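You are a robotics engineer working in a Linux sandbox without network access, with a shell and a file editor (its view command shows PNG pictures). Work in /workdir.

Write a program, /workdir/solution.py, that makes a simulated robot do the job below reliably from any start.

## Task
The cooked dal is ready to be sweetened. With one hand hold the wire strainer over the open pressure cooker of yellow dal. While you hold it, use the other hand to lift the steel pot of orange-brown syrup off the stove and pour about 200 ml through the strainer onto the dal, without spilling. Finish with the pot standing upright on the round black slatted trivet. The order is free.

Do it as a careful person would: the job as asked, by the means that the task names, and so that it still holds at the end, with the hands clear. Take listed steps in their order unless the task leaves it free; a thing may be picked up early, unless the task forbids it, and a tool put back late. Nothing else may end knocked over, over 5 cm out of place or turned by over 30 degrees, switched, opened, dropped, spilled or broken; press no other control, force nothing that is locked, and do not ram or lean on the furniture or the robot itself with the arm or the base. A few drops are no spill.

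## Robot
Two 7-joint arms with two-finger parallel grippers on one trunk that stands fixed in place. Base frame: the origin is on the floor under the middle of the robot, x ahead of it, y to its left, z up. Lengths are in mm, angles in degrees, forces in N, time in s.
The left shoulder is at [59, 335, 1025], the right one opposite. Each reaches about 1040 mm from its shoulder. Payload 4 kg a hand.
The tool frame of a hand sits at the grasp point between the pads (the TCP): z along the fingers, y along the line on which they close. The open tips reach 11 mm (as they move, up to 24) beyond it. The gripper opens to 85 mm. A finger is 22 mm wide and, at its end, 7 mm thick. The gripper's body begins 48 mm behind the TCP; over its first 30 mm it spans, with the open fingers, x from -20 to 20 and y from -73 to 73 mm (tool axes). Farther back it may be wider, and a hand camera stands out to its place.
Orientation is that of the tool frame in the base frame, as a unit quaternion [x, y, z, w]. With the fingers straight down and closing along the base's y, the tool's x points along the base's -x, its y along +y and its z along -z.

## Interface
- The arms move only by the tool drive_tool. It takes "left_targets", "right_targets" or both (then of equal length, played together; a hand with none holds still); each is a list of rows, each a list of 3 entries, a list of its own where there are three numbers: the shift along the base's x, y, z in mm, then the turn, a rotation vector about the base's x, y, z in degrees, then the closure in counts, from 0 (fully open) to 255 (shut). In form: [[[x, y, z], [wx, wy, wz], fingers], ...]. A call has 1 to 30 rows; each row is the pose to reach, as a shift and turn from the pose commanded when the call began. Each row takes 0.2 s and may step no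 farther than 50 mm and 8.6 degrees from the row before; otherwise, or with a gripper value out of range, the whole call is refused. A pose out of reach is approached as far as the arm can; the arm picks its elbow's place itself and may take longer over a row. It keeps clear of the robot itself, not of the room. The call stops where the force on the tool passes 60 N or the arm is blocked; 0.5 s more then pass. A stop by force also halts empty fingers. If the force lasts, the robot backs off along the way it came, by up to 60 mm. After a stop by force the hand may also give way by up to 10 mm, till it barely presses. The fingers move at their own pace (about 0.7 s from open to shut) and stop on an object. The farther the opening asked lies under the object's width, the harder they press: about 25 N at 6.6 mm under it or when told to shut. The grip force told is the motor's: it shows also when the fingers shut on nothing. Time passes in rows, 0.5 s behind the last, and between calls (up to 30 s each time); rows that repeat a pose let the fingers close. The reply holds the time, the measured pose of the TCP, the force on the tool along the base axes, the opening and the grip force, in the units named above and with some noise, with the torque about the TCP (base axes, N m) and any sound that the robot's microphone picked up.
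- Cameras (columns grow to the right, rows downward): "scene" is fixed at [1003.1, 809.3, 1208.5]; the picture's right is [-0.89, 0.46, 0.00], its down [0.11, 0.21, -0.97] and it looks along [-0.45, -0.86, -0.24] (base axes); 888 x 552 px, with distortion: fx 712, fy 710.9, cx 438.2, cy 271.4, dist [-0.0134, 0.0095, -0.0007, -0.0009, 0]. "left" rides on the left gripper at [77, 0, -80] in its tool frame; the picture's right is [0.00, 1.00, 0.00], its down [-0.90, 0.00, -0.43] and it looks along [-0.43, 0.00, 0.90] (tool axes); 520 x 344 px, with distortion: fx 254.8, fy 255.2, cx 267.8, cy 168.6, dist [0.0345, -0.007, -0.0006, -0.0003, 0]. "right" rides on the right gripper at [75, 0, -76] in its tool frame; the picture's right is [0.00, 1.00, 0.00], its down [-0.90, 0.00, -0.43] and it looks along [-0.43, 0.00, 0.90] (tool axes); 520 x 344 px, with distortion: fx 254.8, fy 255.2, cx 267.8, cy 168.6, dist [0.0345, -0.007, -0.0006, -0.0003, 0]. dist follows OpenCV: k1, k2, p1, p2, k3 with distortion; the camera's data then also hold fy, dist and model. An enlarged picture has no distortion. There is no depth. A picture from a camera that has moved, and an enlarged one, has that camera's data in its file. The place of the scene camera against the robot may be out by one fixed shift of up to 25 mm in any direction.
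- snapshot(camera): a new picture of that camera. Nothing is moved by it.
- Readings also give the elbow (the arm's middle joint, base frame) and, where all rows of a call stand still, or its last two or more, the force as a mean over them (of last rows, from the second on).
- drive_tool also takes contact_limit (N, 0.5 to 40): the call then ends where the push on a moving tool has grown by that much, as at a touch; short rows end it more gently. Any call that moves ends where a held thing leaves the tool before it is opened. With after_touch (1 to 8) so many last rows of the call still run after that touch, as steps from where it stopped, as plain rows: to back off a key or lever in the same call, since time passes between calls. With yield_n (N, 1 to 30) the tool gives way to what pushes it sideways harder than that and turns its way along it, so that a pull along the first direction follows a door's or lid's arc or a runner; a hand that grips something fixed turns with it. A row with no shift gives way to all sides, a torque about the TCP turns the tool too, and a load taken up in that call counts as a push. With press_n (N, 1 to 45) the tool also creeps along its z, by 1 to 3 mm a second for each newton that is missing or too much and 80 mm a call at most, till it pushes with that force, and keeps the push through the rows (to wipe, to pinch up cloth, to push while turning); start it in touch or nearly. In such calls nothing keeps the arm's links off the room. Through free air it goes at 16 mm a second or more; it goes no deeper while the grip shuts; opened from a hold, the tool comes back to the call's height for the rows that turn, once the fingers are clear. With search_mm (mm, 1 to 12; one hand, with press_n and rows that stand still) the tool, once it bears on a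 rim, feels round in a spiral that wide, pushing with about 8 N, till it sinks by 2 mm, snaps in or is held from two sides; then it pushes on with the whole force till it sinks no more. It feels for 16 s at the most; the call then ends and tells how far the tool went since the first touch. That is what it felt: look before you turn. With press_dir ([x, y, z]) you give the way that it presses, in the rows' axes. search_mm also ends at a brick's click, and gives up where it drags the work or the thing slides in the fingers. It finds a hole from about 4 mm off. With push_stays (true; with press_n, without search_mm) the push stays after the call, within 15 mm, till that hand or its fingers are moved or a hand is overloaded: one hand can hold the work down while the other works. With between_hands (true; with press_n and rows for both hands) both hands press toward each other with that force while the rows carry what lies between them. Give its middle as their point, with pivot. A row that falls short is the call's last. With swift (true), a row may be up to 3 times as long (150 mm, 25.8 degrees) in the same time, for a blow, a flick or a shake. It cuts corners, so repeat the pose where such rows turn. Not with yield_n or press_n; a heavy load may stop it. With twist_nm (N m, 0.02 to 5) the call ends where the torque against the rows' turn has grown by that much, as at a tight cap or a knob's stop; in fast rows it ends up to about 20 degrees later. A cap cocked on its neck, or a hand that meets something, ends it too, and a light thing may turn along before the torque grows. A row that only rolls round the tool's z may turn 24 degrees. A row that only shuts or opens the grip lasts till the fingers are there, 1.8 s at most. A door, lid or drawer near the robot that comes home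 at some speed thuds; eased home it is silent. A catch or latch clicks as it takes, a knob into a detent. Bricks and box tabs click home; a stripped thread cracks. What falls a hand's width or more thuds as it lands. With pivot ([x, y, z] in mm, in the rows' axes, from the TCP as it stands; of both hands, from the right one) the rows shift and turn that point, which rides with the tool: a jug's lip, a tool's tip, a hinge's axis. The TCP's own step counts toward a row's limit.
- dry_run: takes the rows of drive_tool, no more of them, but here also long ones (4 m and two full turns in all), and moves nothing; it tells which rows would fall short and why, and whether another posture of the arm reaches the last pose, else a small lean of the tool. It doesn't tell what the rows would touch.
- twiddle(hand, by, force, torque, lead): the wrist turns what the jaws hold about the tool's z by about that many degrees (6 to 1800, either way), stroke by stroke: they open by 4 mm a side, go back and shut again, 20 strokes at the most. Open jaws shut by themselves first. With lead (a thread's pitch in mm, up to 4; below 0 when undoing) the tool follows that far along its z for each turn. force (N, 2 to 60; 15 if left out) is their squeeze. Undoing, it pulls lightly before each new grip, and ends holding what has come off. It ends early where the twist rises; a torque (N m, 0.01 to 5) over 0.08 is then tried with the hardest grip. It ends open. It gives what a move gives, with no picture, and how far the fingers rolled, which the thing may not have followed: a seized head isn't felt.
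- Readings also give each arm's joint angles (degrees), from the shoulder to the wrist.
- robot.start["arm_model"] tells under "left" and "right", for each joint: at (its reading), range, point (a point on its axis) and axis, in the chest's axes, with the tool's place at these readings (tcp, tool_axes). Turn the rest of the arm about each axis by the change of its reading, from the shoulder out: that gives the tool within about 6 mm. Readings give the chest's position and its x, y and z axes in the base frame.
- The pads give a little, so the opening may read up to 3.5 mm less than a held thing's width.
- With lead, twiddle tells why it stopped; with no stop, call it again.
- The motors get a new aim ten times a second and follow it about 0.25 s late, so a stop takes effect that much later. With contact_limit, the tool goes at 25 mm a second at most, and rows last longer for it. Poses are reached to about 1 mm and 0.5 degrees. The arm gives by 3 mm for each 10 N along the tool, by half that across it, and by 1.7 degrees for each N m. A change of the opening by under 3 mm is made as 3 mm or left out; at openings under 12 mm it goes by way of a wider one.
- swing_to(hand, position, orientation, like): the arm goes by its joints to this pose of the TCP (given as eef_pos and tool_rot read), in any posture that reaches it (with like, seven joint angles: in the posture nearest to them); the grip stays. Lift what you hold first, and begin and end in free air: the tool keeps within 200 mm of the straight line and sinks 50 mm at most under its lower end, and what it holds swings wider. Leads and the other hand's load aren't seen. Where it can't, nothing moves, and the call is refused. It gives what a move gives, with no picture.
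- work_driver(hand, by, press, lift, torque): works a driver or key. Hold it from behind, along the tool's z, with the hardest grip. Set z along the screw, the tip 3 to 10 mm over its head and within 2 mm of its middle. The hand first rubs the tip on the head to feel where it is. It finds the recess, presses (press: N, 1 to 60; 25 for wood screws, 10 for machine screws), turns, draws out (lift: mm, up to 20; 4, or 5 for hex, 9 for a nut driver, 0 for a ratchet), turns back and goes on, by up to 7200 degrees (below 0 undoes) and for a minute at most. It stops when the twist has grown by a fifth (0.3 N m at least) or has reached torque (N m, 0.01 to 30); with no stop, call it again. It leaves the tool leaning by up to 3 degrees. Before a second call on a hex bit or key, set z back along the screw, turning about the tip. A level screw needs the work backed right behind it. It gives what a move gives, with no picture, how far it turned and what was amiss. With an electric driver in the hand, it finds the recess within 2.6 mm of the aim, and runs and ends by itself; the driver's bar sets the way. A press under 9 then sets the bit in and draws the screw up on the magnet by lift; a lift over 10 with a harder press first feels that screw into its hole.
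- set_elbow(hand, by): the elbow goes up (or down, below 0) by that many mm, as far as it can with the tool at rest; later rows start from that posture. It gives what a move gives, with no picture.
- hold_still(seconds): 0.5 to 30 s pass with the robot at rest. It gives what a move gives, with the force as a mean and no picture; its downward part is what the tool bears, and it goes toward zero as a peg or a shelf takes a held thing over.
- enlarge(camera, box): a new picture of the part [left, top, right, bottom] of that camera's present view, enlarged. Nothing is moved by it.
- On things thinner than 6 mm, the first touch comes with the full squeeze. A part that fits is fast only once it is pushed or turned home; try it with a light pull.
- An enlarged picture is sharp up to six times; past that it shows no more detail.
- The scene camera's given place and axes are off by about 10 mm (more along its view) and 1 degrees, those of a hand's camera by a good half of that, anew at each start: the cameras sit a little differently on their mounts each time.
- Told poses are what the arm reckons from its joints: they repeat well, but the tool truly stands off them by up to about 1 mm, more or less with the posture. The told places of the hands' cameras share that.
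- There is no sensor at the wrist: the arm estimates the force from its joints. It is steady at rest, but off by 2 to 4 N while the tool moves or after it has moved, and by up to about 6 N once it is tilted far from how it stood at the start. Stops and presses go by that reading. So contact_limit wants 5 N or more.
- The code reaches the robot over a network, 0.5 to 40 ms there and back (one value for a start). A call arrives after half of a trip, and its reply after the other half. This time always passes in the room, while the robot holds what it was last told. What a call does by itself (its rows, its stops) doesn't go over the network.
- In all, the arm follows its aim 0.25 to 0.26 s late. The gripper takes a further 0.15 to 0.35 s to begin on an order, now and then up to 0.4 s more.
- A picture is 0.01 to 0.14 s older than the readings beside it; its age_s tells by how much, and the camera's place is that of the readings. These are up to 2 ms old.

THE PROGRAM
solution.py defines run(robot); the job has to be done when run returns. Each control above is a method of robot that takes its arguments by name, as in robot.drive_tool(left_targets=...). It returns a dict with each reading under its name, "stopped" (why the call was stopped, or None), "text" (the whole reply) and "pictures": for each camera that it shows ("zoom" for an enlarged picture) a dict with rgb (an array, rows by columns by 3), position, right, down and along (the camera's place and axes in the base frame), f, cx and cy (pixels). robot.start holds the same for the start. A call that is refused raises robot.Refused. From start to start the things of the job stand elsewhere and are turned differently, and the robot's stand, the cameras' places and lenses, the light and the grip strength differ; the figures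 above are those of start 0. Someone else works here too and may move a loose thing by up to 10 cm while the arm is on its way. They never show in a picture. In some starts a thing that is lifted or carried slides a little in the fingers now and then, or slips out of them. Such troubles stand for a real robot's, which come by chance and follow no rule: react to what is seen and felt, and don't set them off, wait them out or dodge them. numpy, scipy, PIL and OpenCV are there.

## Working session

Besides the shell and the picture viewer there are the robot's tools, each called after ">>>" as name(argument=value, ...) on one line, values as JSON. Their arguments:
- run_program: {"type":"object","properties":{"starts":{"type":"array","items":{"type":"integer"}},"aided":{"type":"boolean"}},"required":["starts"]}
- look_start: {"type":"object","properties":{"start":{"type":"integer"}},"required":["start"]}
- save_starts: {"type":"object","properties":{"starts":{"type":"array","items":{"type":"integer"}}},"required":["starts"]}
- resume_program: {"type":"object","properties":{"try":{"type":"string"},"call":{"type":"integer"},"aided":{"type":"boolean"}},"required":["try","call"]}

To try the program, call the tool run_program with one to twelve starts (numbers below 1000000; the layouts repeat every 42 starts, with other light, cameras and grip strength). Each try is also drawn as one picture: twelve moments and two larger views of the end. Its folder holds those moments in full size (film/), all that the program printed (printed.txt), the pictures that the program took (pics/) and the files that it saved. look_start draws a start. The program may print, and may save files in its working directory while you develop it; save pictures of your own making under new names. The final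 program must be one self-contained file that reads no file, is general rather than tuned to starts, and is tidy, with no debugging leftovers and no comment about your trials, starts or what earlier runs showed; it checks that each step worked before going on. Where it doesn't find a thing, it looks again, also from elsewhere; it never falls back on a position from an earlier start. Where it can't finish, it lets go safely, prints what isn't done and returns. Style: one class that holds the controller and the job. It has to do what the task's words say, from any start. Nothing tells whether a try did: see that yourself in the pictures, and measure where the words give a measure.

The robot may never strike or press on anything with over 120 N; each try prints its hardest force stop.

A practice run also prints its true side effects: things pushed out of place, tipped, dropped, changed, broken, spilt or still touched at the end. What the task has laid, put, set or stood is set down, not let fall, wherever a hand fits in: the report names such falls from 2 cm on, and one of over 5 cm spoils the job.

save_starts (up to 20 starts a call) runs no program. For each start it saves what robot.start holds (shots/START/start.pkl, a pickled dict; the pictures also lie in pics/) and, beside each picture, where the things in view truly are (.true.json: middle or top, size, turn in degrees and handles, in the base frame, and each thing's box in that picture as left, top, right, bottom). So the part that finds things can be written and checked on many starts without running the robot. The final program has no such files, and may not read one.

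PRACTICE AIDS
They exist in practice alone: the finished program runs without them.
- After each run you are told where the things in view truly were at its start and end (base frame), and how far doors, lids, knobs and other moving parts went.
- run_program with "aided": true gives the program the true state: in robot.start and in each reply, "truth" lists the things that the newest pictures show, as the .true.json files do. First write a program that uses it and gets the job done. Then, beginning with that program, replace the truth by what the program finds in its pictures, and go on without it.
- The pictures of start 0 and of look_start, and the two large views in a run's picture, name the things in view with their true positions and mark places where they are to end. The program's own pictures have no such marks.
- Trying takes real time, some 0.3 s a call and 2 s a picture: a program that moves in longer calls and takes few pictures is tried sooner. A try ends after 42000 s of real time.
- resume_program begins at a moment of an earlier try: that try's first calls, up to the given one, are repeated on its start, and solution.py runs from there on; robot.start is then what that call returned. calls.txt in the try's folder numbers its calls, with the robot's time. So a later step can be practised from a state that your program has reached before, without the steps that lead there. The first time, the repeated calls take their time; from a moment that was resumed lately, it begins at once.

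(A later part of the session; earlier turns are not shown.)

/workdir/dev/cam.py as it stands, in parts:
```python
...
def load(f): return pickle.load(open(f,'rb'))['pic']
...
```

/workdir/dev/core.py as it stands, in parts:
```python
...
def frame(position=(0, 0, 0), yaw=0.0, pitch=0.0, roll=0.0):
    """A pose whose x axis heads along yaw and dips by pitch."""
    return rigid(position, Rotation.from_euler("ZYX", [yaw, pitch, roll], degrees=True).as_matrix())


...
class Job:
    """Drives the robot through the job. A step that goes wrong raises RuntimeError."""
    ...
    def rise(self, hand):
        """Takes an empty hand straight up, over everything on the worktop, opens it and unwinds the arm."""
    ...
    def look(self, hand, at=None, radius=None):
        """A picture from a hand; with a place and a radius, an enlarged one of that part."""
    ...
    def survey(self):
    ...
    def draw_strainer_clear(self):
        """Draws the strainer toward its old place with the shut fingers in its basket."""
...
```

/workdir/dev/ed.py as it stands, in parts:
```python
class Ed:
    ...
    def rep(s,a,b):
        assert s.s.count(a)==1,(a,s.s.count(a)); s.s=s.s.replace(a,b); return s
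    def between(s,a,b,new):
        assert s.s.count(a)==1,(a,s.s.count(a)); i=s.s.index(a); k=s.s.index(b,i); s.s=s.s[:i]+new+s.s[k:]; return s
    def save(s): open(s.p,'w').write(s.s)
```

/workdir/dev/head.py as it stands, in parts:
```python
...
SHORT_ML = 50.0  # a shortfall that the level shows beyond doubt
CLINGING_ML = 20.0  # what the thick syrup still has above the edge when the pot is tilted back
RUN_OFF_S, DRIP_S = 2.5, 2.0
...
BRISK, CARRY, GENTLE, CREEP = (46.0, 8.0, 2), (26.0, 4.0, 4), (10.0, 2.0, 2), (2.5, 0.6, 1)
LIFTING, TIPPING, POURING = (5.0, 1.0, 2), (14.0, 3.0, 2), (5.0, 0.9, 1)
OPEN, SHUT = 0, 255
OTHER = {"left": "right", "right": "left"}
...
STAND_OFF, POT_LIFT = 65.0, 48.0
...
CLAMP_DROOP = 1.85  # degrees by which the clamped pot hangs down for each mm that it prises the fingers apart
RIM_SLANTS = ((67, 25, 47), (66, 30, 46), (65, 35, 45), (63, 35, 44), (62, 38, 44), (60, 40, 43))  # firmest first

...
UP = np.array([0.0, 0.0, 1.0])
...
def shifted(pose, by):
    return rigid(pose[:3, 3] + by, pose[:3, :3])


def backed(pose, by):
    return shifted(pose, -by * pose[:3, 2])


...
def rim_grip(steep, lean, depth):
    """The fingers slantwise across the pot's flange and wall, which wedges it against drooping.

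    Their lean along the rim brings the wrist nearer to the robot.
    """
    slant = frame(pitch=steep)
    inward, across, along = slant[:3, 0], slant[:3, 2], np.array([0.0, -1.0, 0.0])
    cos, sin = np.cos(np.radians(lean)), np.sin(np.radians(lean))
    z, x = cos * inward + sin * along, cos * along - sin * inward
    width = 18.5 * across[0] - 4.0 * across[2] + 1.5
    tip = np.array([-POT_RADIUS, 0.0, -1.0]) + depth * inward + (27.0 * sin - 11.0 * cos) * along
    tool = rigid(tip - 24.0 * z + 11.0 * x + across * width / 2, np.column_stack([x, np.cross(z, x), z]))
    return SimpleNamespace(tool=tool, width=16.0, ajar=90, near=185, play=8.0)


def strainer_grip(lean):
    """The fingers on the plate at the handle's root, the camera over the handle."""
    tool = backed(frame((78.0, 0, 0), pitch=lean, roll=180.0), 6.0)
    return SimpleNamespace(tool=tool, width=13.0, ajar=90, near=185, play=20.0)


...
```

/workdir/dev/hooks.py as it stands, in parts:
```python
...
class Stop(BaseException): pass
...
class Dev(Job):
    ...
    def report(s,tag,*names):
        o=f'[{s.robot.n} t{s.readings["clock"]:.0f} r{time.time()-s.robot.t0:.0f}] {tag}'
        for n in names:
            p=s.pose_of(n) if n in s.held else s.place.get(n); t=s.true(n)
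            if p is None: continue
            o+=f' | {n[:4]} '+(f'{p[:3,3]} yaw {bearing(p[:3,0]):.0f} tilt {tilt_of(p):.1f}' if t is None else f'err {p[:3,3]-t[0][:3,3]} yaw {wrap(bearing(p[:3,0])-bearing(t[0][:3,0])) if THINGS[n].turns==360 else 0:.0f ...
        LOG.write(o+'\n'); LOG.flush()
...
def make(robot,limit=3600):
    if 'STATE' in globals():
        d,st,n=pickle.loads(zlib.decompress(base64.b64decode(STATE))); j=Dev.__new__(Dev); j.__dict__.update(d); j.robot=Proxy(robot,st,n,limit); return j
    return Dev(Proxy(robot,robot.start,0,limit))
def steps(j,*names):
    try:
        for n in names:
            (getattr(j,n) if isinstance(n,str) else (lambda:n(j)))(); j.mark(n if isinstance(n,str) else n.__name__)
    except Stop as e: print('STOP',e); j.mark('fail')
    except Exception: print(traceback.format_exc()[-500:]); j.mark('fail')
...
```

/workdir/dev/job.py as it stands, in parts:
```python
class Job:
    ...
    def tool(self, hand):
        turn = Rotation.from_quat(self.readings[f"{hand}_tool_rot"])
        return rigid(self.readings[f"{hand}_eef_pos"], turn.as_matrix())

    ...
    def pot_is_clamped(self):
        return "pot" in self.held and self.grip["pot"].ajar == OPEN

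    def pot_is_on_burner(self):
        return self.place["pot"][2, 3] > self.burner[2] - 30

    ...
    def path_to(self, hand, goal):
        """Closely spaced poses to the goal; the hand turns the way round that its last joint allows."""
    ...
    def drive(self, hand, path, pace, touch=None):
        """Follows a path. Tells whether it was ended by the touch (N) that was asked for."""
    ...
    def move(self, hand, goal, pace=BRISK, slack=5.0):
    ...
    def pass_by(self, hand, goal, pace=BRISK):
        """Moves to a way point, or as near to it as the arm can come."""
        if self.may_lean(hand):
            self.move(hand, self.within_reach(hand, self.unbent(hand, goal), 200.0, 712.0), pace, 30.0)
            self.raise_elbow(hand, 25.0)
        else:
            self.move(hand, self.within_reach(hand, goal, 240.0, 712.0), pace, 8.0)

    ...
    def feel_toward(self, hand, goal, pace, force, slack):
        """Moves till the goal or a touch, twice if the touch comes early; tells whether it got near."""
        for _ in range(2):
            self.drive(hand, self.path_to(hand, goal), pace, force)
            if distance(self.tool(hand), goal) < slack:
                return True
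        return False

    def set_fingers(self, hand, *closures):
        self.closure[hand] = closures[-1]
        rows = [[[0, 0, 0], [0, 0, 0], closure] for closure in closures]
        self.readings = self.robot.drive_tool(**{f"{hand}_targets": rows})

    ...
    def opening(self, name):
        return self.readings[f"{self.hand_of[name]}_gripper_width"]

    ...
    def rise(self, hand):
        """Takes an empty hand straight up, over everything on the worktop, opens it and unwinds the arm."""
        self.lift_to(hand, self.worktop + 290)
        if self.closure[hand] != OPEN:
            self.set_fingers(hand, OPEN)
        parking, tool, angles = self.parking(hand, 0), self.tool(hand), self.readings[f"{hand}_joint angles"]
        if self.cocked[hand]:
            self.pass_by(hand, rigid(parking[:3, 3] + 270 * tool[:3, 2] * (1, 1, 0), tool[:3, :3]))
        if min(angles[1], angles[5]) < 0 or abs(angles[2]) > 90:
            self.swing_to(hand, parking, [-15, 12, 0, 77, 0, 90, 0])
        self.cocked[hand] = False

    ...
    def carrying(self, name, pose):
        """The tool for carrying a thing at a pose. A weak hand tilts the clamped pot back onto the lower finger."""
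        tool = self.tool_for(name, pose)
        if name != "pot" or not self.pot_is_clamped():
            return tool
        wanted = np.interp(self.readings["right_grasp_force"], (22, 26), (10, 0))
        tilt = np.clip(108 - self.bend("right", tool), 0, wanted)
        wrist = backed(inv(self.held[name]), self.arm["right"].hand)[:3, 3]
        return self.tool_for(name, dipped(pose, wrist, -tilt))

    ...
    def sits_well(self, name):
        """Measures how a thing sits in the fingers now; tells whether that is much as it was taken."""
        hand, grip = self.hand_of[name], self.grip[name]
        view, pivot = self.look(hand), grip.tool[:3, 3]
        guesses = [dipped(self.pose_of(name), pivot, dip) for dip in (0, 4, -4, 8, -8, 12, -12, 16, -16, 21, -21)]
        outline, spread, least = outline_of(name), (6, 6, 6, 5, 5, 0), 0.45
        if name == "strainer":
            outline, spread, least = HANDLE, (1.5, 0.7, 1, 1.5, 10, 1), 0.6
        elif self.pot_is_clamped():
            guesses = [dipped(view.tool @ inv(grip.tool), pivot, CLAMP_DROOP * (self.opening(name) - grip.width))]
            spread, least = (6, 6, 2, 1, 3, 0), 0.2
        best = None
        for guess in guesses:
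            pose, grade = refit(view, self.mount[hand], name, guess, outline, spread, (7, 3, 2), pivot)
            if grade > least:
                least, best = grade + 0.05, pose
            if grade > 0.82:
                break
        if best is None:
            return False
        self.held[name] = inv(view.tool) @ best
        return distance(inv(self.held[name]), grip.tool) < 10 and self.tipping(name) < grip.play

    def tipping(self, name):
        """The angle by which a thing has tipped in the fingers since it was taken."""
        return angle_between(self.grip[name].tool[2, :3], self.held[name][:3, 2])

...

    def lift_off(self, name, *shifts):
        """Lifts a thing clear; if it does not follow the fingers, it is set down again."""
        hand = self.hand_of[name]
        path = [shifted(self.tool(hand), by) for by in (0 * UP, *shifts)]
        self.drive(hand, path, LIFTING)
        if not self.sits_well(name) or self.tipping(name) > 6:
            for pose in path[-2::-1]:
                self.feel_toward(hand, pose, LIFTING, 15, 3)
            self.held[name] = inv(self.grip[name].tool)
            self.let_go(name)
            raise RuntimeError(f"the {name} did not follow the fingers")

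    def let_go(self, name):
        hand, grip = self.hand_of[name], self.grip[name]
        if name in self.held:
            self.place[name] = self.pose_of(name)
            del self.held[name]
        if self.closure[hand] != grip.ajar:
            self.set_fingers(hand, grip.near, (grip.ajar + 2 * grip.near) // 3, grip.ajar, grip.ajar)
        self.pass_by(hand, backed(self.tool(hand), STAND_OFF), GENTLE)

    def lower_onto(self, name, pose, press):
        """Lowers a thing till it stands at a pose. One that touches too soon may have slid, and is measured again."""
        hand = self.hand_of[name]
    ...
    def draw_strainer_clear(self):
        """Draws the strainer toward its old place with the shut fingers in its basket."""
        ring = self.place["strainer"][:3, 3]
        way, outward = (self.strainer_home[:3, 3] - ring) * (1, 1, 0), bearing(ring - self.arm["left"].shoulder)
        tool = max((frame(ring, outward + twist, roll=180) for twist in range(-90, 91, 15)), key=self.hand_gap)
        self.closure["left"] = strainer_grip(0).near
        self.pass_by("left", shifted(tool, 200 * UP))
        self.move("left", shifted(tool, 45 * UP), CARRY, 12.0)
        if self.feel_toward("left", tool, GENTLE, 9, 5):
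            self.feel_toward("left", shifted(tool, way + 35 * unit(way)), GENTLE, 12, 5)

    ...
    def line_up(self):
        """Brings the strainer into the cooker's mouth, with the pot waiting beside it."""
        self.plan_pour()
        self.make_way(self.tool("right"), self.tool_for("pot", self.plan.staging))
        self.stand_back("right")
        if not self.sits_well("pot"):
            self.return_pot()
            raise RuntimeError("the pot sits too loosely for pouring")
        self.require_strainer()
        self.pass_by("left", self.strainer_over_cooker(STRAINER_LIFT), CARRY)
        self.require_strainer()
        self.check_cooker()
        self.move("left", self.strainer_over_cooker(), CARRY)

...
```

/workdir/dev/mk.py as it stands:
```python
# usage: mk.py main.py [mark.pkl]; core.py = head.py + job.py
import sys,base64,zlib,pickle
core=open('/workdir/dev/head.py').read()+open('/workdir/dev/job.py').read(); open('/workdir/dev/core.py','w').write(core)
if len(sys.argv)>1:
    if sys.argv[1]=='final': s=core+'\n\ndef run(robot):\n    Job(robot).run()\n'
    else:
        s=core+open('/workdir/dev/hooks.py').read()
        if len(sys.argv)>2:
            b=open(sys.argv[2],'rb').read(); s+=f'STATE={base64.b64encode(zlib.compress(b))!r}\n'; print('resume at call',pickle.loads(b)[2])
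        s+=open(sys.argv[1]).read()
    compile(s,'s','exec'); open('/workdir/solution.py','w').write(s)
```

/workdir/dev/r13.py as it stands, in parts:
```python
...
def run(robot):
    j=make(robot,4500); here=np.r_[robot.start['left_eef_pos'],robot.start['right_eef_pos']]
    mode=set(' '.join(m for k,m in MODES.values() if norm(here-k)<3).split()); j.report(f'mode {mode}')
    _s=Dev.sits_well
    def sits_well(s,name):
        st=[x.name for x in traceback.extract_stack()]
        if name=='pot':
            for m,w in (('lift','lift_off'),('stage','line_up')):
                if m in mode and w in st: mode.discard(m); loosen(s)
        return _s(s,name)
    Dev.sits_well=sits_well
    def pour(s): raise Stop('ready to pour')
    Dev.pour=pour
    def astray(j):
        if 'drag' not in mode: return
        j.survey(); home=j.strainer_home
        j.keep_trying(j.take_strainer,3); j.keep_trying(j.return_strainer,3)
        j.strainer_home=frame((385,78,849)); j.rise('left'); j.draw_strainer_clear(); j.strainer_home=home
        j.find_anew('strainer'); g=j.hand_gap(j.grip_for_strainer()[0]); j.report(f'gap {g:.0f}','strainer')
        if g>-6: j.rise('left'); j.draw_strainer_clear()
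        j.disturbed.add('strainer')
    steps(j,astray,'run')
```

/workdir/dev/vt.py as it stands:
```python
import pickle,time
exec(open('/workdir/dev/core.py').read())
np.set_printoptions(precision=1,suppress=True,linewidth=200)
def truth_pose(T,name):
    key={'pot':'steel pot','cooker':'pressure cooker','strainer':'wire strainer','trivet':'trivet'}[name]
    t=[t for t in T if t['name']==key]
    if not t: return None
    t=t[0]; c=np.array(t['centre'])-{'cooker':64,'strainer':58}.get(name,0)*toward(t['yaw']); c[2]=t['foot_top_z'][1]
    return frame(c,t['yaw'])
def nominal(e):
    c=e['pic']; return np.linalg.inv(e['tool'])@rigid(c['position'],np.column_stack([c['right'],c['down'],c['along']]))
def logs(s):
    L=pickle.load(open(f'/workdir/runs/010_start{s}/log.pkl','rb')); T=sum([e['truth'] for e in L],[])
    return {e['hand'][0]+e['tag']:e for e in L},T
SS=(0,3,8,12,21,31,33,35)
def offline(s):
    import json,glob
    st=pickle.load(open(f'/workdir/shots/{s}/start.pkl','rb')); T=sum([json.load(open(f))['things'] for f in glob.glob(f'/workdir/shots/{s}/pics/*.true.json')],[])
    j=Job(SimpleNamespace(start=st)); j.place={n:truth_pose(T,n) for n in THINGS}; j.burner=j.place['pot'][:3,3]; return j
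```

```bash
cd /workdir && sed -n 195,212p runs/024_start81/trace.txt | cut -c1-220; cat dev/r12.py; ls runs/024_start81 | grep -v '^v' ; sed -n 72,84p runs/021_start60/trace.txt | cut -c1-220;  sed -n 76,86p runs/022_start34/trace.txt | cut -c1-220; sed -n 53,62p runs/025_start39/trace.txt | cut -c1-220; sed -n 123,134p runs/025_start3/trace.txt | cut -c1-220
```

```text
195 drive l <lambda>>drop>put_down>rise>set_fingers n1 t299.8 real1.1 p[ 522.8   24.7 1089.5] q[40 33 -7 56 23 91 40] w85.2 g0.0 F[ 0.7  1.8 -0.1] 
196 drive l stand_back>travel>pass_by>move>drive n11 t302.5 real2.4 p[ 446.4  439.1 1129.1] q[-7 12 12 78 -3 90 46] w85.2 g0.2 F[ 1.1 -1.4 -1.1] 
197 swing r steps><lambda>>calib>cock_wrist>swing_to n0 t310.2 real7.5 p[ 783.1 -334.9 1139.4] q[ 20  32  30 110   8 -48  70] w85.2 g0.1 F[ 3.9 -2.8  0.1] 
198 drive r calib>take>pass_by>move>drive n10 t312.7 real2.2 p[ 793.5   38.4 1089.6] q[ 59  51  37  86 -45 -34  99] w85.2 g0.0 F[ 1.2 -0.8  0.4] 
199 drive r <lambda>>calib>take>move>drive n8 t314.9 real1.9 p[793.9  38.4 984.3] q[ 57  62  33  87 -42 -43  89] w85.2 g0.0 F[ 1.5 -0.7  3.3] 
200 snaps r <lambda>>calib>take>look>look n0 t0.0 real1.1 p[0] q[0] wNone gNone F[0] 
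201 drive r <lambda>>calib>take>move>drive n3 t316.0 real1.0 p[812.2  38.3 981.5] q[ 55  63  32  83 -43 -42  91] w85.2 g0.1 F[-0.5 -0.6  2.8] 
202 drive r <lambda>>calib>take>feel_toward>drive n6 t318.3 real2.0 p[856.   43.6 981.2] q[ 51  66  34  73 -45 -36  94] w85.2 g0.1 F[ 0.1 -1.5  1.5] 
203 snaps r <lambda>>calib>take>look>look n0 t0.0 real1.1 p[0] q[0] wNone gNone F[0] 
204 drive r steps><lambda>>calib>take>set_fingers n4 t321.5 real4.1 p[855.7  45.  980.8] q[ 51  66  34  73 -46 -35  95] w72.5 g43.4 F[ 1.2 -1.8  1.5] 
205 drive r steps><lambda>>calib>lift_off>drive n6 t324.0 real4.4 p[ 855.7   44.6 1006.2] q[ 52  64  34  73 -46 -34  96] w72.5 g43.6 F[ 3.1 -1.5 -8.2] 
206 snaps r lift_off>sits_well>sits_well>look>look n0 t0.0 real1.0 p[0] q[0] wNone gNone F[0] 
207 drive r stand_back>carry_over>pass_by>move>drive n4 t325.9 real53.4 p[ 855.5   45.1 1029.5] q[ 52  61  35  73 -46 -31  97] w83.2 g44.1 F[ 1.2 -0.2 -8.9] 
208 drive r travel>pass_by>move>drive>drive n18 t330.9 real202.3 p[ 669.9 -293.1 1029.7] q[ 14  42  34 132  29 -88  65] w80.8 g44.0 F[ 3.4 -1.  -4.4] 
209 drive r travel>pass_by>move>drive>drive n18 t335.0 real151.5 p[ 482.6 -629.4 1029.4] q[ -63   48   14  100   96 -102   59] w80.8 g42.9 F[ 1.5 -0.6 -7.7] 
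210 snaps r <lambda>>sits_well>sits_well>look>look n0 t0.0 real1.5 p[0] q[0] wNone gNone F[0] 
211 drive r calib>f>pour>move>drive n4 t336.3 real47.2 p[ 498.7 -620.6 1015.6] q[ -61   49   13  101   95 -100   60] w80.8 g43.8 F[-1.5 -2.6 -6.4] 
212 drive r calib>f>pour>tilt_pot>drive n10 t338.8 real99.6 p[ 504.7 -618.3 1048.6] q[-50  32  22  96 108 -86  38] w80.8 g43.5 F[ 2.3 -1.9 -7.1] 
def drop(j):
    j.survey()
    for h in (150,110):
        if not j.keep_trying(j.take_strainer,2): break
        try:
            j.lift_to('left',j.worktop+50+h,CARRY); j.place['strainer']=j.pose_of('strainer'); del j.held['strainer']; j.set_fingers('left',195,195,195)
        except RuntimeError: pass
        if not j.keep_trying(j.return_strainer,3): break
    if 'strainer' in j.held: j.put_down('strainer')
def calib(j):
    j.stand_back('left'); j.stand_back('right'); j.cock_wrist()
    ring=np.array([640,max(j.place['cooker'][1,3]-300,-640),943.])
    j.plan=SimpleNamespace(ring=ring,heading=30,handle=90,staging=frame((*(ring-120*toward(30))[:2],j.burner[2]+POT_LIFT),30))
    j.take('pot',j.clamp_for_pot); j.lift_off('pot',25*UP); j.stand_back('right')
    Dev.check_seats=lambda s:s.sits_well('pot'); Dev.stand_back=lambda s,h:None
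    def wait(s,t):
        if t==RUN_OFF_S: Job.wait(s,t); s.look('right'); s.report('end','pot')
    Dev.wait=wait
    j.pour(); print('CAL',round(j.full_ml))
def run(robot):
    j=make(robot,7000); steps(j,drop,calib)
calls.txt
film
film.png
log.txt
mark_032_survey.pkl
mark_042_take_strainer.pkl
mark_097_take_strainer.pkl
mark_111_return_strainer.pkl
mark_132_take_strainer.pkl
mark_159_take_strainer.pkl
mark_189_take_strainer.pkl
mark_219_pour.pkl
mark_calib.pkl
mark_drop.pkl
pics
printed.txt
solution.py
trace.txt
72 drive r f>clamp_pot>take>move>drive n3 t136.6 real3.5 p[761.9  -9.7 982.7] q[ 32  55  -7  98 -32 -67 110] w85.2 g0.0 F[-1.1  0.8 -1.2] 
73 drive r f>clamp_pot>take>feel_toward>drive n6 t138.9 real6.1 p[806.5  -5.6 980.3] q[ 30  58  -7  89 -31 -61 112] w85.2 g0.0 F[-1.9  2.5 -1.7] 
74 snaps r f>clamp_pot>take>look>look n0 t0.0 real1.7 p[0] q[0] wNone gNone F[0] 
75 drive r sweeten>f>clamp_pot>take>set_fingers n4 t141.4 real6.7 p[806.4  -5.6 980.4] q[ 30  57  -7  89 -32 -60 112] w72.4 g40.3 F[-1.   1.2 -1.3] 
76 drive r f>clamp_pot>l2>lift_off>drive n6 t144.4 real155.4 p[ 806.5   -5.5 1006.3] q[ 30  54  -6  90 -32 -58 113] w78.0 g40.3 F[-0.8  1.5 -9.1] 
77 snaps r lift_off>sits_well>sits_well>look>look n0 t0.0 real4.0 p[0] q[0] wNone gNone F[0] 
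78 drive r f>clamp_pot>l2>lift_off>drive n6 t146.6 real158.5 p[806.4  -5.6 983.4] q[ 30  57  -6  89 -32 -61 111] w74.0 g39.1 F[-0.6  0.1 -3.5] 
79 drive r clamp_pot>l2>lift_off>let_go>set_fingers n4 t149.6 real110.4 p[806.3  -6.  979.6] q[ 30  57  -6  89 -32 -61 111] w85.2 g0.1 F[-1.   1.1 -1.2] 
80 drive r lift_off>let_go>pass_by>move>drive n8 t151.7 real10.2 p[742.2 -12.9 982.1] q[ 33  53  -7 101 -33 -69 108] w85.2 g0.0 F[-1.8  0.7  0.3] 
81 drive l stand_back>carry_over>pass_by>move>drive n5 t153.2 real4.2 p[ 572.1  268.9 1069.7] q[  3  26  19  75 -35  84 -81] w14.0 g42.1 F[-0.7  0.6  0.1] 
82 drive l carry_over>travel>pass_by>move>drive n30 t159.2 real11.8 p[ 511.1  162.1 1071.3] q[ 12  44 -10  42  -3 118 -23] w14.0 g42.2 F[-2.6  0.1  2.7] 
83 drive l carry_over>travel>pass_by>move>drive n21 t160.1 real4.6 p[ 508.8  158.6 1072.5] q[ 14  44  -8  42  -3 118 -20] w14.0 g41.7 F[-0.6 -1.2  0.3] 
84 drive l carry_over>travel>pass_by>move>drive n26 t161.2 real2.6 p[ 507.3  154.8 1074. ] q[ 15  44  -8  42  -3 118 -17] w14.0 g42.0 F[0.1 1.3 1.2] 
76 snaps r f>clamp_pot>take>look>look n0 t0.0 real1.4 p[0] q[0] wNone gNone F[0] 
77 drive r sweeten>f>clamp_pot>take>set_fingers n4 t157.4 real4.3 p[806.8  -5.6 980.4] q[ 29  57  -7  89 -32 -60 113] w71.8 g18.6 F[-2.5  1.1  0.8] 
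78 drive r sweeten>f>clamp_pot>lift_off>drive n6 t159.8 real5.6 p[ 806.9   -5.3 1005.8] q[ 29  55  -7  89 -33 -59 114] w71.8 g19.2 F[  0.    1.7 -10.2] 
79 snaps r lift_off>sits_well>sits_well>look>look n0 t0.0 real1.4 p[0] q[0] wNone gNone F[0] 
80 drive l make_way>travel>pass_by>move>drive n7 t161.9 real3.5 p[ 555.8  225.3 1068.6] q[ -1  27  10  76 -37  85 -75] w14.1 g19.4 F[-1.1  0.9  1.3] 
81 drive r stand_back>carry_over>pass_by>move>drive n4 t163.3 real2.4 p[ 806.7   -5.6 1029.9] q[ 29  52  -7  89 -34 -56 116] w71.8 g19.6 F[ 1.6  0.9 -8.8] 
82 drive r carry_over>travel>pass_by>move>drive n29 t169.7 real292.9 p[ 370.4 -470.3 1031.8] q[ -68   39   14  126  117 -102   80] w83.6 g19.1 F[-0.3  2.8 -9.8] 
83 snaps r line_up>sits_well>sits_well>look>look n0 t0.0 real9.6 p[0] q[0] wNone gNone F[0] 
84 drive l carry_over>travel>pass_by>move>drive n11 t172.5 real133.0 p[ 497.8  416.  1068.6] q[-21  28  15  74 -33  98 -54] w14.1 g19.7 F[-0.2 -1.1 -0.2] 
85 snaps r return_pot>sits_well>sits_well>look>look n0 t0.0 real3.2 p[0] q[0] wNone gNone F[0] 
86 drive r carry_over>travel>pass_by>move>drive n29 t176.2 real246.8 p[ 602.3 -301.1 1031.7] q[-27  38  -6 137  48 -81  88] w2.3 g1.7 F[-0.9  2.2  0.5] stopped in row 14 (right hand): the held thing left the tool; the co
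53 snaps r f>clamp_pot>take>look>look n0 t0.0 real1.0 p[0] q[0] wNone gNone F[0] 
54 drive r sweeten>f>clamp_pot>take>set_fingers n4 t111.8 real3.3 p[855.9  42.8 980.5] q[ 52  66  34  74 -45 -35  93] w72.5 g22.5 F[-1.2 -0.2 -1.6] 
55 drive r sweeten>f>clamp_pot>lift_off>drive n11 t114.6 real5.0 p[ 855.4   42.5 1027.2] q[ 52  62  35  74 -45 -32  96] w72.5 g22.7 F[ 1.4  0.6 -9.7] 
56 drive r clamp_pot>lift_off>sits_well>loosen>set_fingers n5 t118.5 real126.9 p[ 856.1   42.9 1028. ] q[ 52  62  35  74 -46 -32  97] w81.2 g24.3 F[ 0.4 -0.2 -1.7] 
57 snaps r lift_off>sits_well>loosen>look>look n0 t0.0 real4.4 p[0] q[0] wNone gNone F[0] 
58 snaps r sits_well>sits_well>sits_well>look>look n0 t0.0 real2.9 p[0] q[0] wNone gNone F[0] 
59 drive r f>clamp_pot>lift_off>feel_toward>drive n11 t120.2 real61.5 p[ 856.    43.1 1009.7] q[ 52  64  34  74 -45 -34  95] w31.6 g0.1 F[ 0.2 -0.1 -1.3] stopped in row 5 (right hand): the held thing left the tool; the c
60 drive r f>clamp_pot>lift_off>feel_toward>drive n7 t122.2 real63.4 p[ 854.    45.2 1001.7] q[ 52  66  35  74 -45 -37  94] w3.6 g20.4 F[0.5 0.3 2.3] stopped in row 7 (right hand): the force on the tool changed by as muc
61 drive l carry_strainer_over>carry_over>pass_by>move>drive n5 t123.7 real52.7 p[ 588.2  317.  1070. ] q[ -7  30  11  68 -32  87 -80] w14.0 g24.0 F[ 0.6 -0.9  0.4] 
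62 drive l carry_over>travel>pass_by>move>drive n8 t125.9 real71.7 p[ 502.2  414.7 1070. ] q[-19  26  12  74 -27  94 -59] w14.0 g23.8 F[ 0.8 -1.3 -0.6] 
123 snaps r f>clamp_pot>take>look>look n0 t0.0 real1.3 p[0] q[0] wNone gNone F[0] 
124 drive r sweeten>f>clamp_pot>take>set_fingers n4 t227.6 real6.0 p[757.7 -55.6 981.4] q[ 22  54 -15 104 -26 -71 111] w72.6 g37.3 F[-3.6  4.5 -1.3] 
125 drive r sweeten>f>clamp_pot>lift_off>drive n11 t230.3 real5.0 p[ 757.7  -55.4 1030.3] q[ 22  48 -14 104 -28 -66 113] w72.6 g38.0 F[-2.7  4.4 -7.9] 
126 drive r clamp_pot>lift_off>sits_well>loosen>set_fingers n5 t232.7 real79.6 p[ 758.   -55.7 1030.9] q[ 21  48 -16 104 -29 -66 114] w82.5 g34.4 F[-3.   6.3  1.2] 
127 snaps r lift_off>sits_well>loosen>look>look n0 t0.0 real4.1 p[0] q[0] wNone gNone F[0] 
128 snaps r sits_well>sits_well>sits_well>look>look n0 t0.0 real2.3 p[0] q[0] wNone gNone F[0] 
129 drive r f>clamp_pot>lift_off>feel_toward>drive n11 t234.3 real57.1 p[ 757.5  -55.8 1008.3] q[ 22  51 -15 104 -27 -70 112] w35.7 g1.6 F[-2.8  3.9 -0.9] stopped in row 6 (right hand): the held thing left the tool; the 
130 drive r f>clamp_pot>lift_off>feel_toward>drive n7 t235.9 real56.8 p[ 756.5  -55.9 1007.6] q[ 22  51 -14 104 -27 -71 111] w2.7 g35.1 F[-4.1  4.2  2.4] stopped in row 5 (right hand): the force on the tool changed by as
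131 drive l carry_strainer_over>carry_over>pass_by>move>drive n6 t237.8 real64.4 p[ 467.3  194.8 1069.9] q[-13  16 -10  93 -32  76 -77] w14.1 g38.5 F[ 0.7  2.6 -0.1] 
132 drive l carry_over>travel>pass_by>move>drive n12 t240.8 real97.6 p[ 500.1  416.  1070.4] q[-32  29  -2  73 -28  96 -59] w14.1 g38.3 F[0.1 2.5 0.6] 
133 drive r rise>lift_to>pass_by>move>drive n3 t242.0 real45.0 p[ 757.3  -56.  1089.7] q[ 22  41 -15 103 -32 -59 118] w0.0 g31.4 F[-4.   5.3 -1.1] stopped in row 3 (right hand): the held thing left the tool; the commande
134 drive r find_anew>find>find>rise>set_fingers n1 t244.2 real37.3 p[ 757.3  -55.5 1088.2] q[ 22  41 -15 103 -32 -60 118] w85.1 g0.0 F[-2.2  5.8 -0.1] 
```

```bash
cd /workdir && cat dev/ed.py && cat dev/sweep.sh && sed -n 1,200p dev/mock.py
```

```text
class Ed:
    def __init__(s,p): s.p='/workdir/dev/'+p; s.s=open(s.p).read()
    def rep(s,a,b):
        assert s.s.count(a)==1,(a,s.s.count(a)); s.s=s.s.replace(a,b); return s
    def between(s,a,b,new):
        assert s.s.count(a)==1,(a,s.s.count(a)); i=s.s.index(a); k=s.s.index(b,i); s.s=s.s[:i]+new+s.s[k:]; return s
    def save(s): open(s.p,'w').write(s.s)
#!/bin/bash
cd /workdir; python3 dev/mk.py; (python3 dev/mock.py $(seq 0 19) > /tmp/m1.txt 2>&1 & python3 dev/mock.py $(seq 20 39) > /tmp/m2.txt 2>&1; wait); cat /tmp/m1.txt /tmp/m2.txt | awk 'NF>4' | uniq | cut -c1-250
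# kinematic robot (pseudo-inverse) + truth-based perception
exec(open('/workdir/dev/vt.py').read())
import sys,traceback
class Ref(Exception): pass
def rod(a,t):
    K=np.array([[0,-a[2],a[1]],[a[2],0,-a[0]],[-a[1],a[0],0]]); return np.eye(3)+np.sin(t)*K+(1-np.cos(t))*K@K
def FK(m,q,chest):
    R=np.eye(3); t=np.array(chest,float); pts=[]; axs=[]
    for a,p,at,x in zip(m['axis'],m['point'],m['at'],q):
        pts.append(R@p+t); axs.append(R@a); r=rod(a,np.radians(x-at)); t=t+R@(p-r@p); R=R@r
    return rigid(R@m['tcp']+t,Rotation.from_matrix(R@m['tool_axes'].T).as_matrix()),np.array(pts),np.array(axs)
class Mock:
    Refused=Ref
    def __init__(s,start):
        s.start=start; s.r=dict(start); s.t=0; s.log=[]; s.j=None; s.chest=start['chest position']
        s.m={h:{k:np.array(v,float) for k,v in start['arm_model'][h].items()} for h in OTHER}
        s.q={h:np.array(start[h+'_joint angles'],float) for h in OTHER}; s.stat={}
    def fk(s,h,q=None): return FK(s.m[h],s.q[h] if q is None else q,s.chest)
    def ik(s,h,q,goal,n=3,lam=1e-4):
        lo,hi=s.m[h]['range'].T
        for _ in range(n):
            T,pts,ax=s.fk(h,q); J=np.vstack([np.cross(ax,T[:3,3]-pts).T/1000,ax.T]); e=np.r_[(goal-T)[:3,3]/1000,np.radians(turn_between(T,goal))]
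            free=np.ones(7)
            for _ in range(3):
                d=np.degrees((J*free).T@np.linalg.solve((J*free)@(J*free).T+lam*np.eye(6),e)); v=0.35*(np.maximum(lo+20-q,0)-np.maximum(q-hi+20,0)); d=d+v-np.linalg.pinv(J)@J@v; bad=((q+d>hi)&(d>0))|((q+d<lo)&(d<0))
                if not bad.any(): break
                free[bad]=0
            q=np.clip(q+d*min(1,20/max(np.abs(d).max(),1e-9)),lo,hi)
        return q
    def out(s):
        for h in OTHER:
            T,pts,_=s.fk(h); s.r[h+'_eef_pos']=T[:3,3]; s.r[h+'_tool_rot']=Rotation.from_matrix(T[:3,:3]).as_quat(); s.r[h+'_elbow']=pts[3]; s.r[h+'_joint angles']=s.q[h].copy()
        s.r['stopped']=None; s.r['right_grasp_force']=float(os.environ.get('G',30)); s.r['clock']=s.t; return dict(s.r)
    def body(s,h):
        T,p,_=s.fk(h); j=s.j
        arm=np.vstack([placed(T,HAND),*([*(p[3]+t*(p[5]-p[3])),48] for t in (0,.25,.5,.75)),*([*(p[1]+t*(p[3]-p[1])),48] for t in (.5,.75))])
        load=[placed(T@j.held[n],BODIES[n]) for n in j.held if j.hand_of[n]==h]
        return arm,load
    def note(s,h,step):
        j=s.j; T,p,ax=s.fk(h); q=s.q[h]; lo,hi=s.m[h]['range'].T
        st=[x.name for x in traceback.extract_stack() if x.name in STEPS]; key=(st[-1] if st else '-',h[0]); d=s.stat.setdefault(key,{})
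        def mn(k,v,tag=''):
            if k not in d or v<d[k][0]: d[k]=(v,tag,q.round().astype(int).tolist())
        lim=np.minimum(q-lo,hi-q); mn('lim',lim.min(),f'J{lim.argmin()+1}')
        a,la=s.body(h); b,lb=s.body(OTHER[h]); mn('arms',spheres_gap(a,b))
        if la or lb: mn('load',min([spheres_gap(x,b) for x in la]+[spheres_gap(x,a) for x in lb]))
        mn('room',s.room.room_gap(a[1:]))
        if 'pot' not in j.held and key[0] not in('clamp_pot','pinch_pot','return_pot','set_pot_down'): mn('pot',np.min(drum_gap(a[:,:3],j.place.get('pot',s.room.place['pot'])[:3,3],90)-a[:,3]))
        if j.has_pot(h):
            S,E,W=p[1],p[3],p[5]; z=T[:3,2]; w=7.0 if j.pours else 9
            items=[(1.1636,S+100*unit(E-S)),(1.1636,S+328*unit(E-S)),(.93,E+75*unit(W-E)),(.678,E+272*unit(W-E)),(.678,W+45*z),(.5,W+135*z),(.9,W+217*z),(.1,apply(T,[77,0,-80])),(w/9.81,(T@j.held['pot'])[:3,3])]
            mn('-tq',-abs(sum(np.cross(c-S,[0,0,-9.81*k])@ax[1] for k,c in items))/1000); mn('-step',-step)
    def drive_tool(s,left_targets=None,right_targets=None,contact_limit=None):
        h='left' if left_targets else 'right'; rows=left_targets or right_targets; j=s.j
        assert len(rows)<=30
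        P=np.array([[0,0,0]]+[r[0] for r in rows],float); R=Rotation.from_rotvec(np.array([[0,0,0]]+[r[1] for r in rows],float),degrees=True)
        st=norm(np.diff(P,axis=0),axis=1); an=np.degrees((R[1:]*R[:-1].inv()).magnitude())
        if st.max()>50 or an.max()>8.6: raise Ref(f'step {st.max()} {an.max()}')
        base=s.fk(h)[0] if not getattr(s,'more',0) else s.cmd
        for p,r in zip(P[1:],R[1:]):
            g=rigid(base[:3,3]+p,r.as_matrix()@base[:3,:3]); q0=s.q[h]; s.q[h]=s.ik(h,q0,g); s.note(h,np.abs(s.q[h]-q0).max())
            if distance(s.fk(h)[0],g)>15: break
        c=rows[-1][2]; w=85*(1-c/255)
        if c==255: w=j.grip['pot'].width if 'pot' in j.grip and j.hand_of['pot']==h else 13
        s.r[h+'_gripper_width']=w; s.t+=(np.maximum(st/25,0.2).sum() if contact_limit else 0.2*len(rows))+0.5
        if s.verbose: print('   ',h[0],'>'.join(x.name for x in traceback.extract_stack()[-6:-2]),len(rows),s.fk(h)[0][:3,3].round(),s.q[h].round())
        return s.out()
    def hold_still(s,seconds): s.t+=seconds; return s.out()
    def set_elbow(s,hand,by):
        T,p,_=s.fk(hand); goal=p[3,2]+by; lo,hi=s.m[hand]['range'].T
        for _ in range(150):
            T1,p,ax=s.fk(hand); J=np.vstack([np.cross(ax,T1[:3,3]-p).T/1000,ax.T]); n=np.linalg.svd(J)[2][-1]
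            q=max((s.ik(hand,s.q[hand]+k*2*n,T,1) for k in (1,-1)),key=lambda q:np.sign(by)*s.fk(hand,q)[1][3,2]); z=s.fk(hand,q)[1][3,2]
            if (z-p[3,2])*by<=0 or (p[3,2]-goal)*by>0 or (np.minimum(q-lo,hi-q)<1).any(): break
            s.q[hand]=q
        s.t+=2
        if s.verbose: print('    elbow',s.q[hand].round())
        return s.out()
    def swing_to(s,hand,position,orientation,like):
        g=rigid(position,Rotation.from_quat(orientation).as_matrix()); q0=s.q[hand]; q1=s.ik(hand,np.array(like,float),g,40)
        if distance(s.fk(hand,q1)[0],g)>2: raise Ref('swing')
        for t in np.linspace(0,1,15): s.q[hand]=q0+t*(q1-q0); s.note(hand,0)
        s.t+=3
        if s.verbose: print('    swing',s.q[hand].round())
        return s.out()
import os
TIP=float(os.environ.get('TIP',0)); FAIL=os.environ.get('FAIL')
STEPS=('survey','take_strainer','clamp_pot','line_up','pour','return_strainer','return_pot','gauge','pinch_pot','set_pot_down')
def mock(n,verbose=False,edit=None):
    j=room=offline(n)
    if edit: edit(room)
    truth=dict(j.place); st=j.robot.start; m=Mock(st); m.room=room; m.verbose=verbose; j=Job(m); m.j=j; g=globals()
    g['detect']=lambda view,mount,name,around,half: truth[name] if name=='strainer' else j.place.get(name,truth[name])
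    g['refit']=lambda view,mount,name,pose,*a:(pose,1.0); g['fit']=lambda views,mount,pose,*a,**k:(pose,mount,1.0)
    g['syrup_level']=lambda *a: -41.3 if not j.pours else -54.0
    g['print']=lambda *a,**k: None if str(a[0]).startswith(('Poured','Trouble: mock')) else sys.stdout.write(' '.join(map(str,a))+'\n')
    j.look=lambda hand,*a: SimpleNamespace(tool=j.tool(hand))
    if TIP:
        lo=j.lift_off
        def lift(name,*a):
            lo(name,*a); g=j.grip[name].tool
            if name=='strainer': j.held[name]=dipped(j.held[name],g[:3,3],-TIP)
            elif FAIL and not hasattr(j,'failed'):
                j.failed=1; j.drive('right',[j.tool('right'),shifted(j.tool('right'),-25*UP)],LIFTING); j.let_go('pot'); raise RuntimeError('mock slip')
        j.lift_off=lift
    j.run(); o=[]
    LIM={'lim':6,'arms':25,'load':15,'room':2,'pot':25,'-tq':-34.45,'-step':-13}
    for k,d in m.stat.items():
        for w,(v,tag,q) in d.items():
            if v<LIM[w]: o.append(f'{k[0]}/{k[1]}:{w}{tag}={v:.1f}'+(str(q) if verbose else ''))
    print(n,round(m.t),j.hand_of['pot'][0],j.plan and f'h{j.plan.heading}/{j.plan.handle}',*o)
    return j,m
if __name__=='__main__':
    a=sys.argv[1:]; v='v' in a
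    for n in (range(40) if 'all' in a else map(int,[x for x in a if x!='v'])): mock(n,v)
```

```bash
cd /workdir/dev && python3 - <<'E'
from ed import Ed
h=Ed('head.py')
h.rep('OPEN, SHUT = 0, 255','OPEN, LOOSE, SHUT = 0, 185, 255')
h.rep('width=16.0, ajar=90, near=185','width=16.0, ajar=90, near=LOOSE').rep('width=13.0, ajar=90, near=185','width=13.0, ajar=90, near=LOOSE')
h.rep('RIM_SLANTS =','CLAMP_SPAN = 105.0  # from the lower fingertip to where a drooping pot meets the burner\nRIM_SLANTS =')
h.rep('CLINGING_ML = 20.0','CLINGING_ML = 23.0')
h.save()
e=Ed('job.py')
e.rep('''    def pot_is_on_burner(self):''','''    def droop(self):
        """The angle by which the pot hangs down if it is clamped."""
        return CLAMP_DROOP * (self.opening("pot") - self.grip["pot"].width) if self.pot_is_clamped() else 0.0

    def pot_is_on_burner(self):''')
e.rep('''unwinds the arm."""
''','''unwinds the arm."""
        if self.closure[hand] == SHUT:
            self.set_fingers(hand, LOOSE)
            self.pass_by(hand, backed(self.tool(hand), STAND_OFF), GENTLE)
''')
e.rep('''        """The tool for carrying a thing at a pose. A weak hand tilts the clamped pot back onto the lower finger."""
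''','''        """The tool for carrying a thing at a pose. A clamp that is weak or has given way is tilted back."""
''')
e.rep('''        wanted = np.interp(self.readings["right_grasp_force"], (22, 26), (10, 0))
''','''        wanted = np.interp(self.readings["right_grasp_force"], (22, 26), (10, 0))
        wanted += max(self.droop() - self.tipping(name), 0)
''')
e.rep('pivot, CLAMP_DROOP * (self.opening(name) - grip.width))]','pivot, self.droop())]')
e.between('    def lift_off(','    def let_go(','''    def lift_off(self, name, *shifts):
        """Lifts a thing clear; if it does not follow the fingers, it is set down again."""
        hand = self.hand_of[name]
        path = [shifted(self.tool(hand), by) for by in (0 * UP, *shifts)]
        self.drive(hand, path, LIFTING)
        if self.sits_well(name) and self.tipping(name) < 6:
            return
        if name == "pot" and self.pot_is_clamped():
            self.rest_pot(path[0])
        else:
            for pose in path[-2::-1]:
                self.feel_toward(hand, pose, LIFTING, 15, 3)
        self.held[name] = inv(self.grip[name].tool)
        self.let_go(name)
        raise RuntimeError(f"the {name} did not follow the fingers")

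    def rest_pot(self, tool):
        """Stands a pot that droops in the clamp on its far edge, and lets it down on the open lower finger."""
        self.move("right", shifted(tool, CLAMP_SPAN * np.sin(np.radians(max(self.droop(), 0))) * UP), LIFTING, 8.0)
        self.set_fingers("right", OPEN, OPEN)
        self.drive("right", self.path_to("right", tool), CREEP)

''')
e.rep('''        self.closure["left"] = strainer_grip(0).near
''','''        self.disturbed.add("strainer")
        self.closure["left"] = LOOSE
''')
e.rep('''        self.sits_well("pot")
        self.lower_onto("pot", spot, 5)
''','''        self.sits_well("pot")
        if self.droop() > 6:
            self.rest_pot(spot @ self.grip["pot"].tool)
        else:
            self.lower_onto("pot", spot, 5)
''')
e.save()
E
cd /workdir && python3 dev/mk.py final && awk 'length>120' solution.py; dev/sweep.sh; echo; G=19 TIP=18 FAIL=1 dev/sweep.sh | head -30
```

```text
6 193 l h60/60 survey/l:limJ7=4.0
9 211 r h70/80 set_pot_down/l:limJ6=2.9 -/l:limJ6=4.0
26 211 r h70/80 set_pot_down/l:limJ6=5.7 -/l:limJ6=5.6
28 214 l h70/110 pour/r:load=13.1

0 272 l h50/90 line_up/r:limJ6=3.5 line_up/r:-step=-14.0
1 250 l h60/90 line_up/r:limJ6=5.3
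6 247 l h70/70 survey/l:limJ7=4.0
9 263 r h60/80 set_pot_down/l:limJ6=2.6 -/l:limJ6=3.7
13 268 l h50/80 line_up/r:limJ6=3.3
16 250 r h60/80 line_up/r:limJ6=5.7
26 264 r h60/80 set_pot_down/l:limJ6=5.2 -/l:limJ6=5.2
27 265 l h60/80 line_up/r:limJ6=5.0 line_up/r:-step=-13.5
28 267 l h60/90 line_up/r:limJ6=5.0
34 258 r h40/80 return_strainer/l:limJ4=5.3
38 265 l h60/80 line_up/r:limJ6=5.0 line_up/r:-step=-13.5
39 274 l h50/90 line_up/r:limJ6=4.0 line_up/r:-step=-13.6
```

```bash
cd /workdir && cat dev/show.py; ls runs/024_start81/v2* runs/025_start39/v05*; python3 dev/show.py '024_start81/v2*' 
```

```text
exec(open('/workdir/dev/vt.py').read())
import sys,glob
ims=[]
for pat in sys.argv[1:]:
  for f in sorted(glob.glob('/workdir/runs/'+pat)):
    e=pickle.load(open(f,'rb')); v=make_view(e['pic'],e['tool']); im=v.rgb.copy(); cam=e['tool']@e['mount']
    for n,p in e['place'].items():
        if n in e['held']:
            if e['hand_of'][n]!=e['hand']: continue
            p=e['tool']@e['held'][n]
        uv=project(v,cam,apply(p,outline_of(n)[::2,:3]))
        for u in uv[in_picture(v,uv)]: cv2.circle(im,(int(round(u[0])),int(round(u[1]))),1,(255,0,0),-1)
    im=cv2.resize(im,(520,344)); cv2.putText(im,f.split('/')[-2][4:]+' '+f.split('/')[-1][:-4],(4,16),0,.5,(0,255,0),1); ims.append(im)
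while len(ims)%3: ims.append(ims[0]*0)
cv2.imwrite('/workdir/dev/o.png',np.vstack([np.hstack(ims[i:i+3]) for i in range(0,len(ims),3)])[...,::-1])
runs/024_start81/v200_r_take.pkl
runs/024_start81/v203_r_take.pkl
runs/024_start81/v206_r_sits_well.pkl
runs/024_start81/v210_r_sits_well.pkl
runs/024_start81/v213_r_sits_well.pkl
runs/024_start81/v215_r_sits_well.pkl
runs/024_start81/v218_r_wait.pkl
runs/025_start39/v050_r_take.pkl
runs/025_start39/v053_r_take.pkl
runs/025_start39/v057_r_loosen.pkl
runs/025_start39/v058_r_sits_well.pkl
```

View /workdir/dev/o.png

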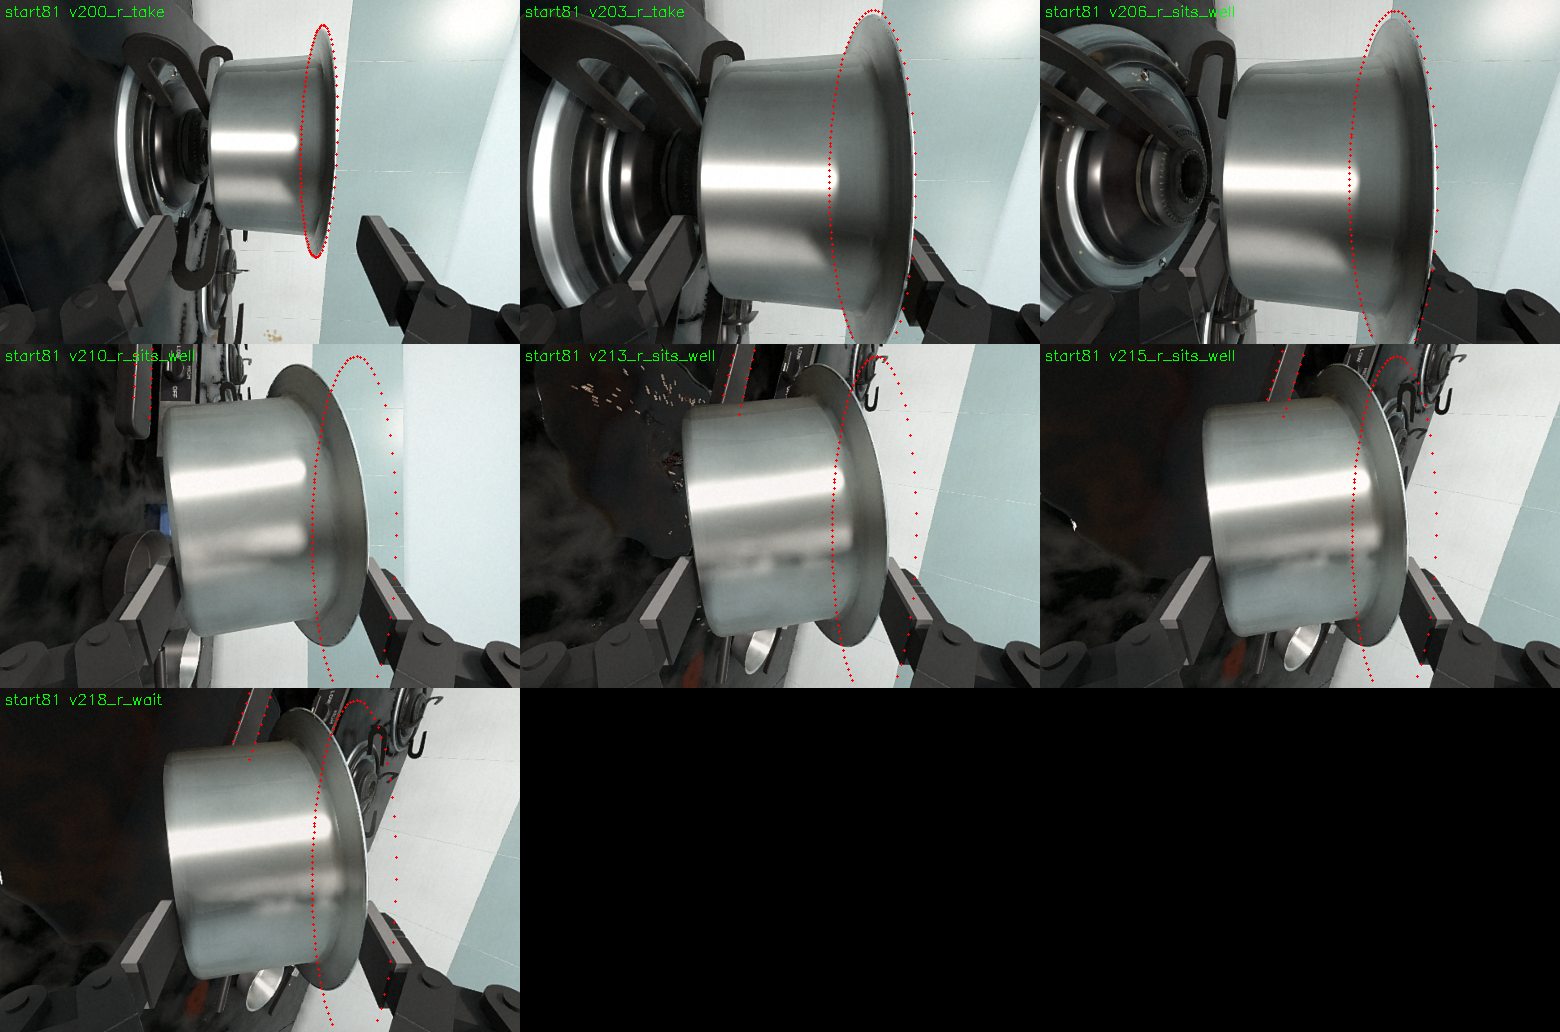

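```bash
cd /workdir && python3 - <<'E'
import pickle
M={3:'lift 14',39:'lift 17',27:'lift 17',0:'stage 19',28:'stage 14',25:'stage 17',24:'drag',14:'drag'}
o={}
for k,m in M.items():
    s=pickle.load(open(f'shots/{k}/start.pkl','rb')); o[k]=([float(x) for x in list(s['left_eef_pos'])+list(s['right_eef_pos'])],m)
open('dev/r14.py','w').write(f'MODES={o}\n'+'''
def run(robot):
    j=make(robot,2400); here=np.r_[robot.start['left_eef_pos'],robot.start['right_eef_pos']]
    mode=' '.join(m for k,m in MODES.values() if norm(here-k)<3).split(); j.report(f'mode {mode}')
    _s=Dev.sits_well
    def sits_well(s,name):
        st=[x.name for x in traceback.extract_stack()]
        if name=='pot':
            for m,w in (('lift','lift_off'),('stage','line_up')):
                if m in mode and w in st:
                    mode.remove(m); c=int(mode[0]); s.set_fingers('right',28,28,c,c,SHUT,SHUT,SHUT); s.look('right'); s.report(f'loosened w{s.opening("pot")}','pot')
                    if s.opening('pot')<20: raise Stop('fell')
        return _s(s,name)
    Dev.sits_well=sits_well
    def rest_pot(s,tool):
        Job.rest_pot(s,tool); s.look('right'); s.report('rested','pot')
    Dev.rest_pot=rest_pot
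    def pour(s): raise Stop('ready to pour')
    Dev.pour=pour
    def astray(j):
        if 'drag' not in mode: return
        j.survey(); home=j.strainer_home
        j.strainer_home=frame((385,78,849)); j.rise('left'); j.draw_strainer_clear(); j.strainer_home=home
    steps(j,astray,'run')
''')
E
python3 dev/mk.py dev/r14.py
```

```text
(no output)
```

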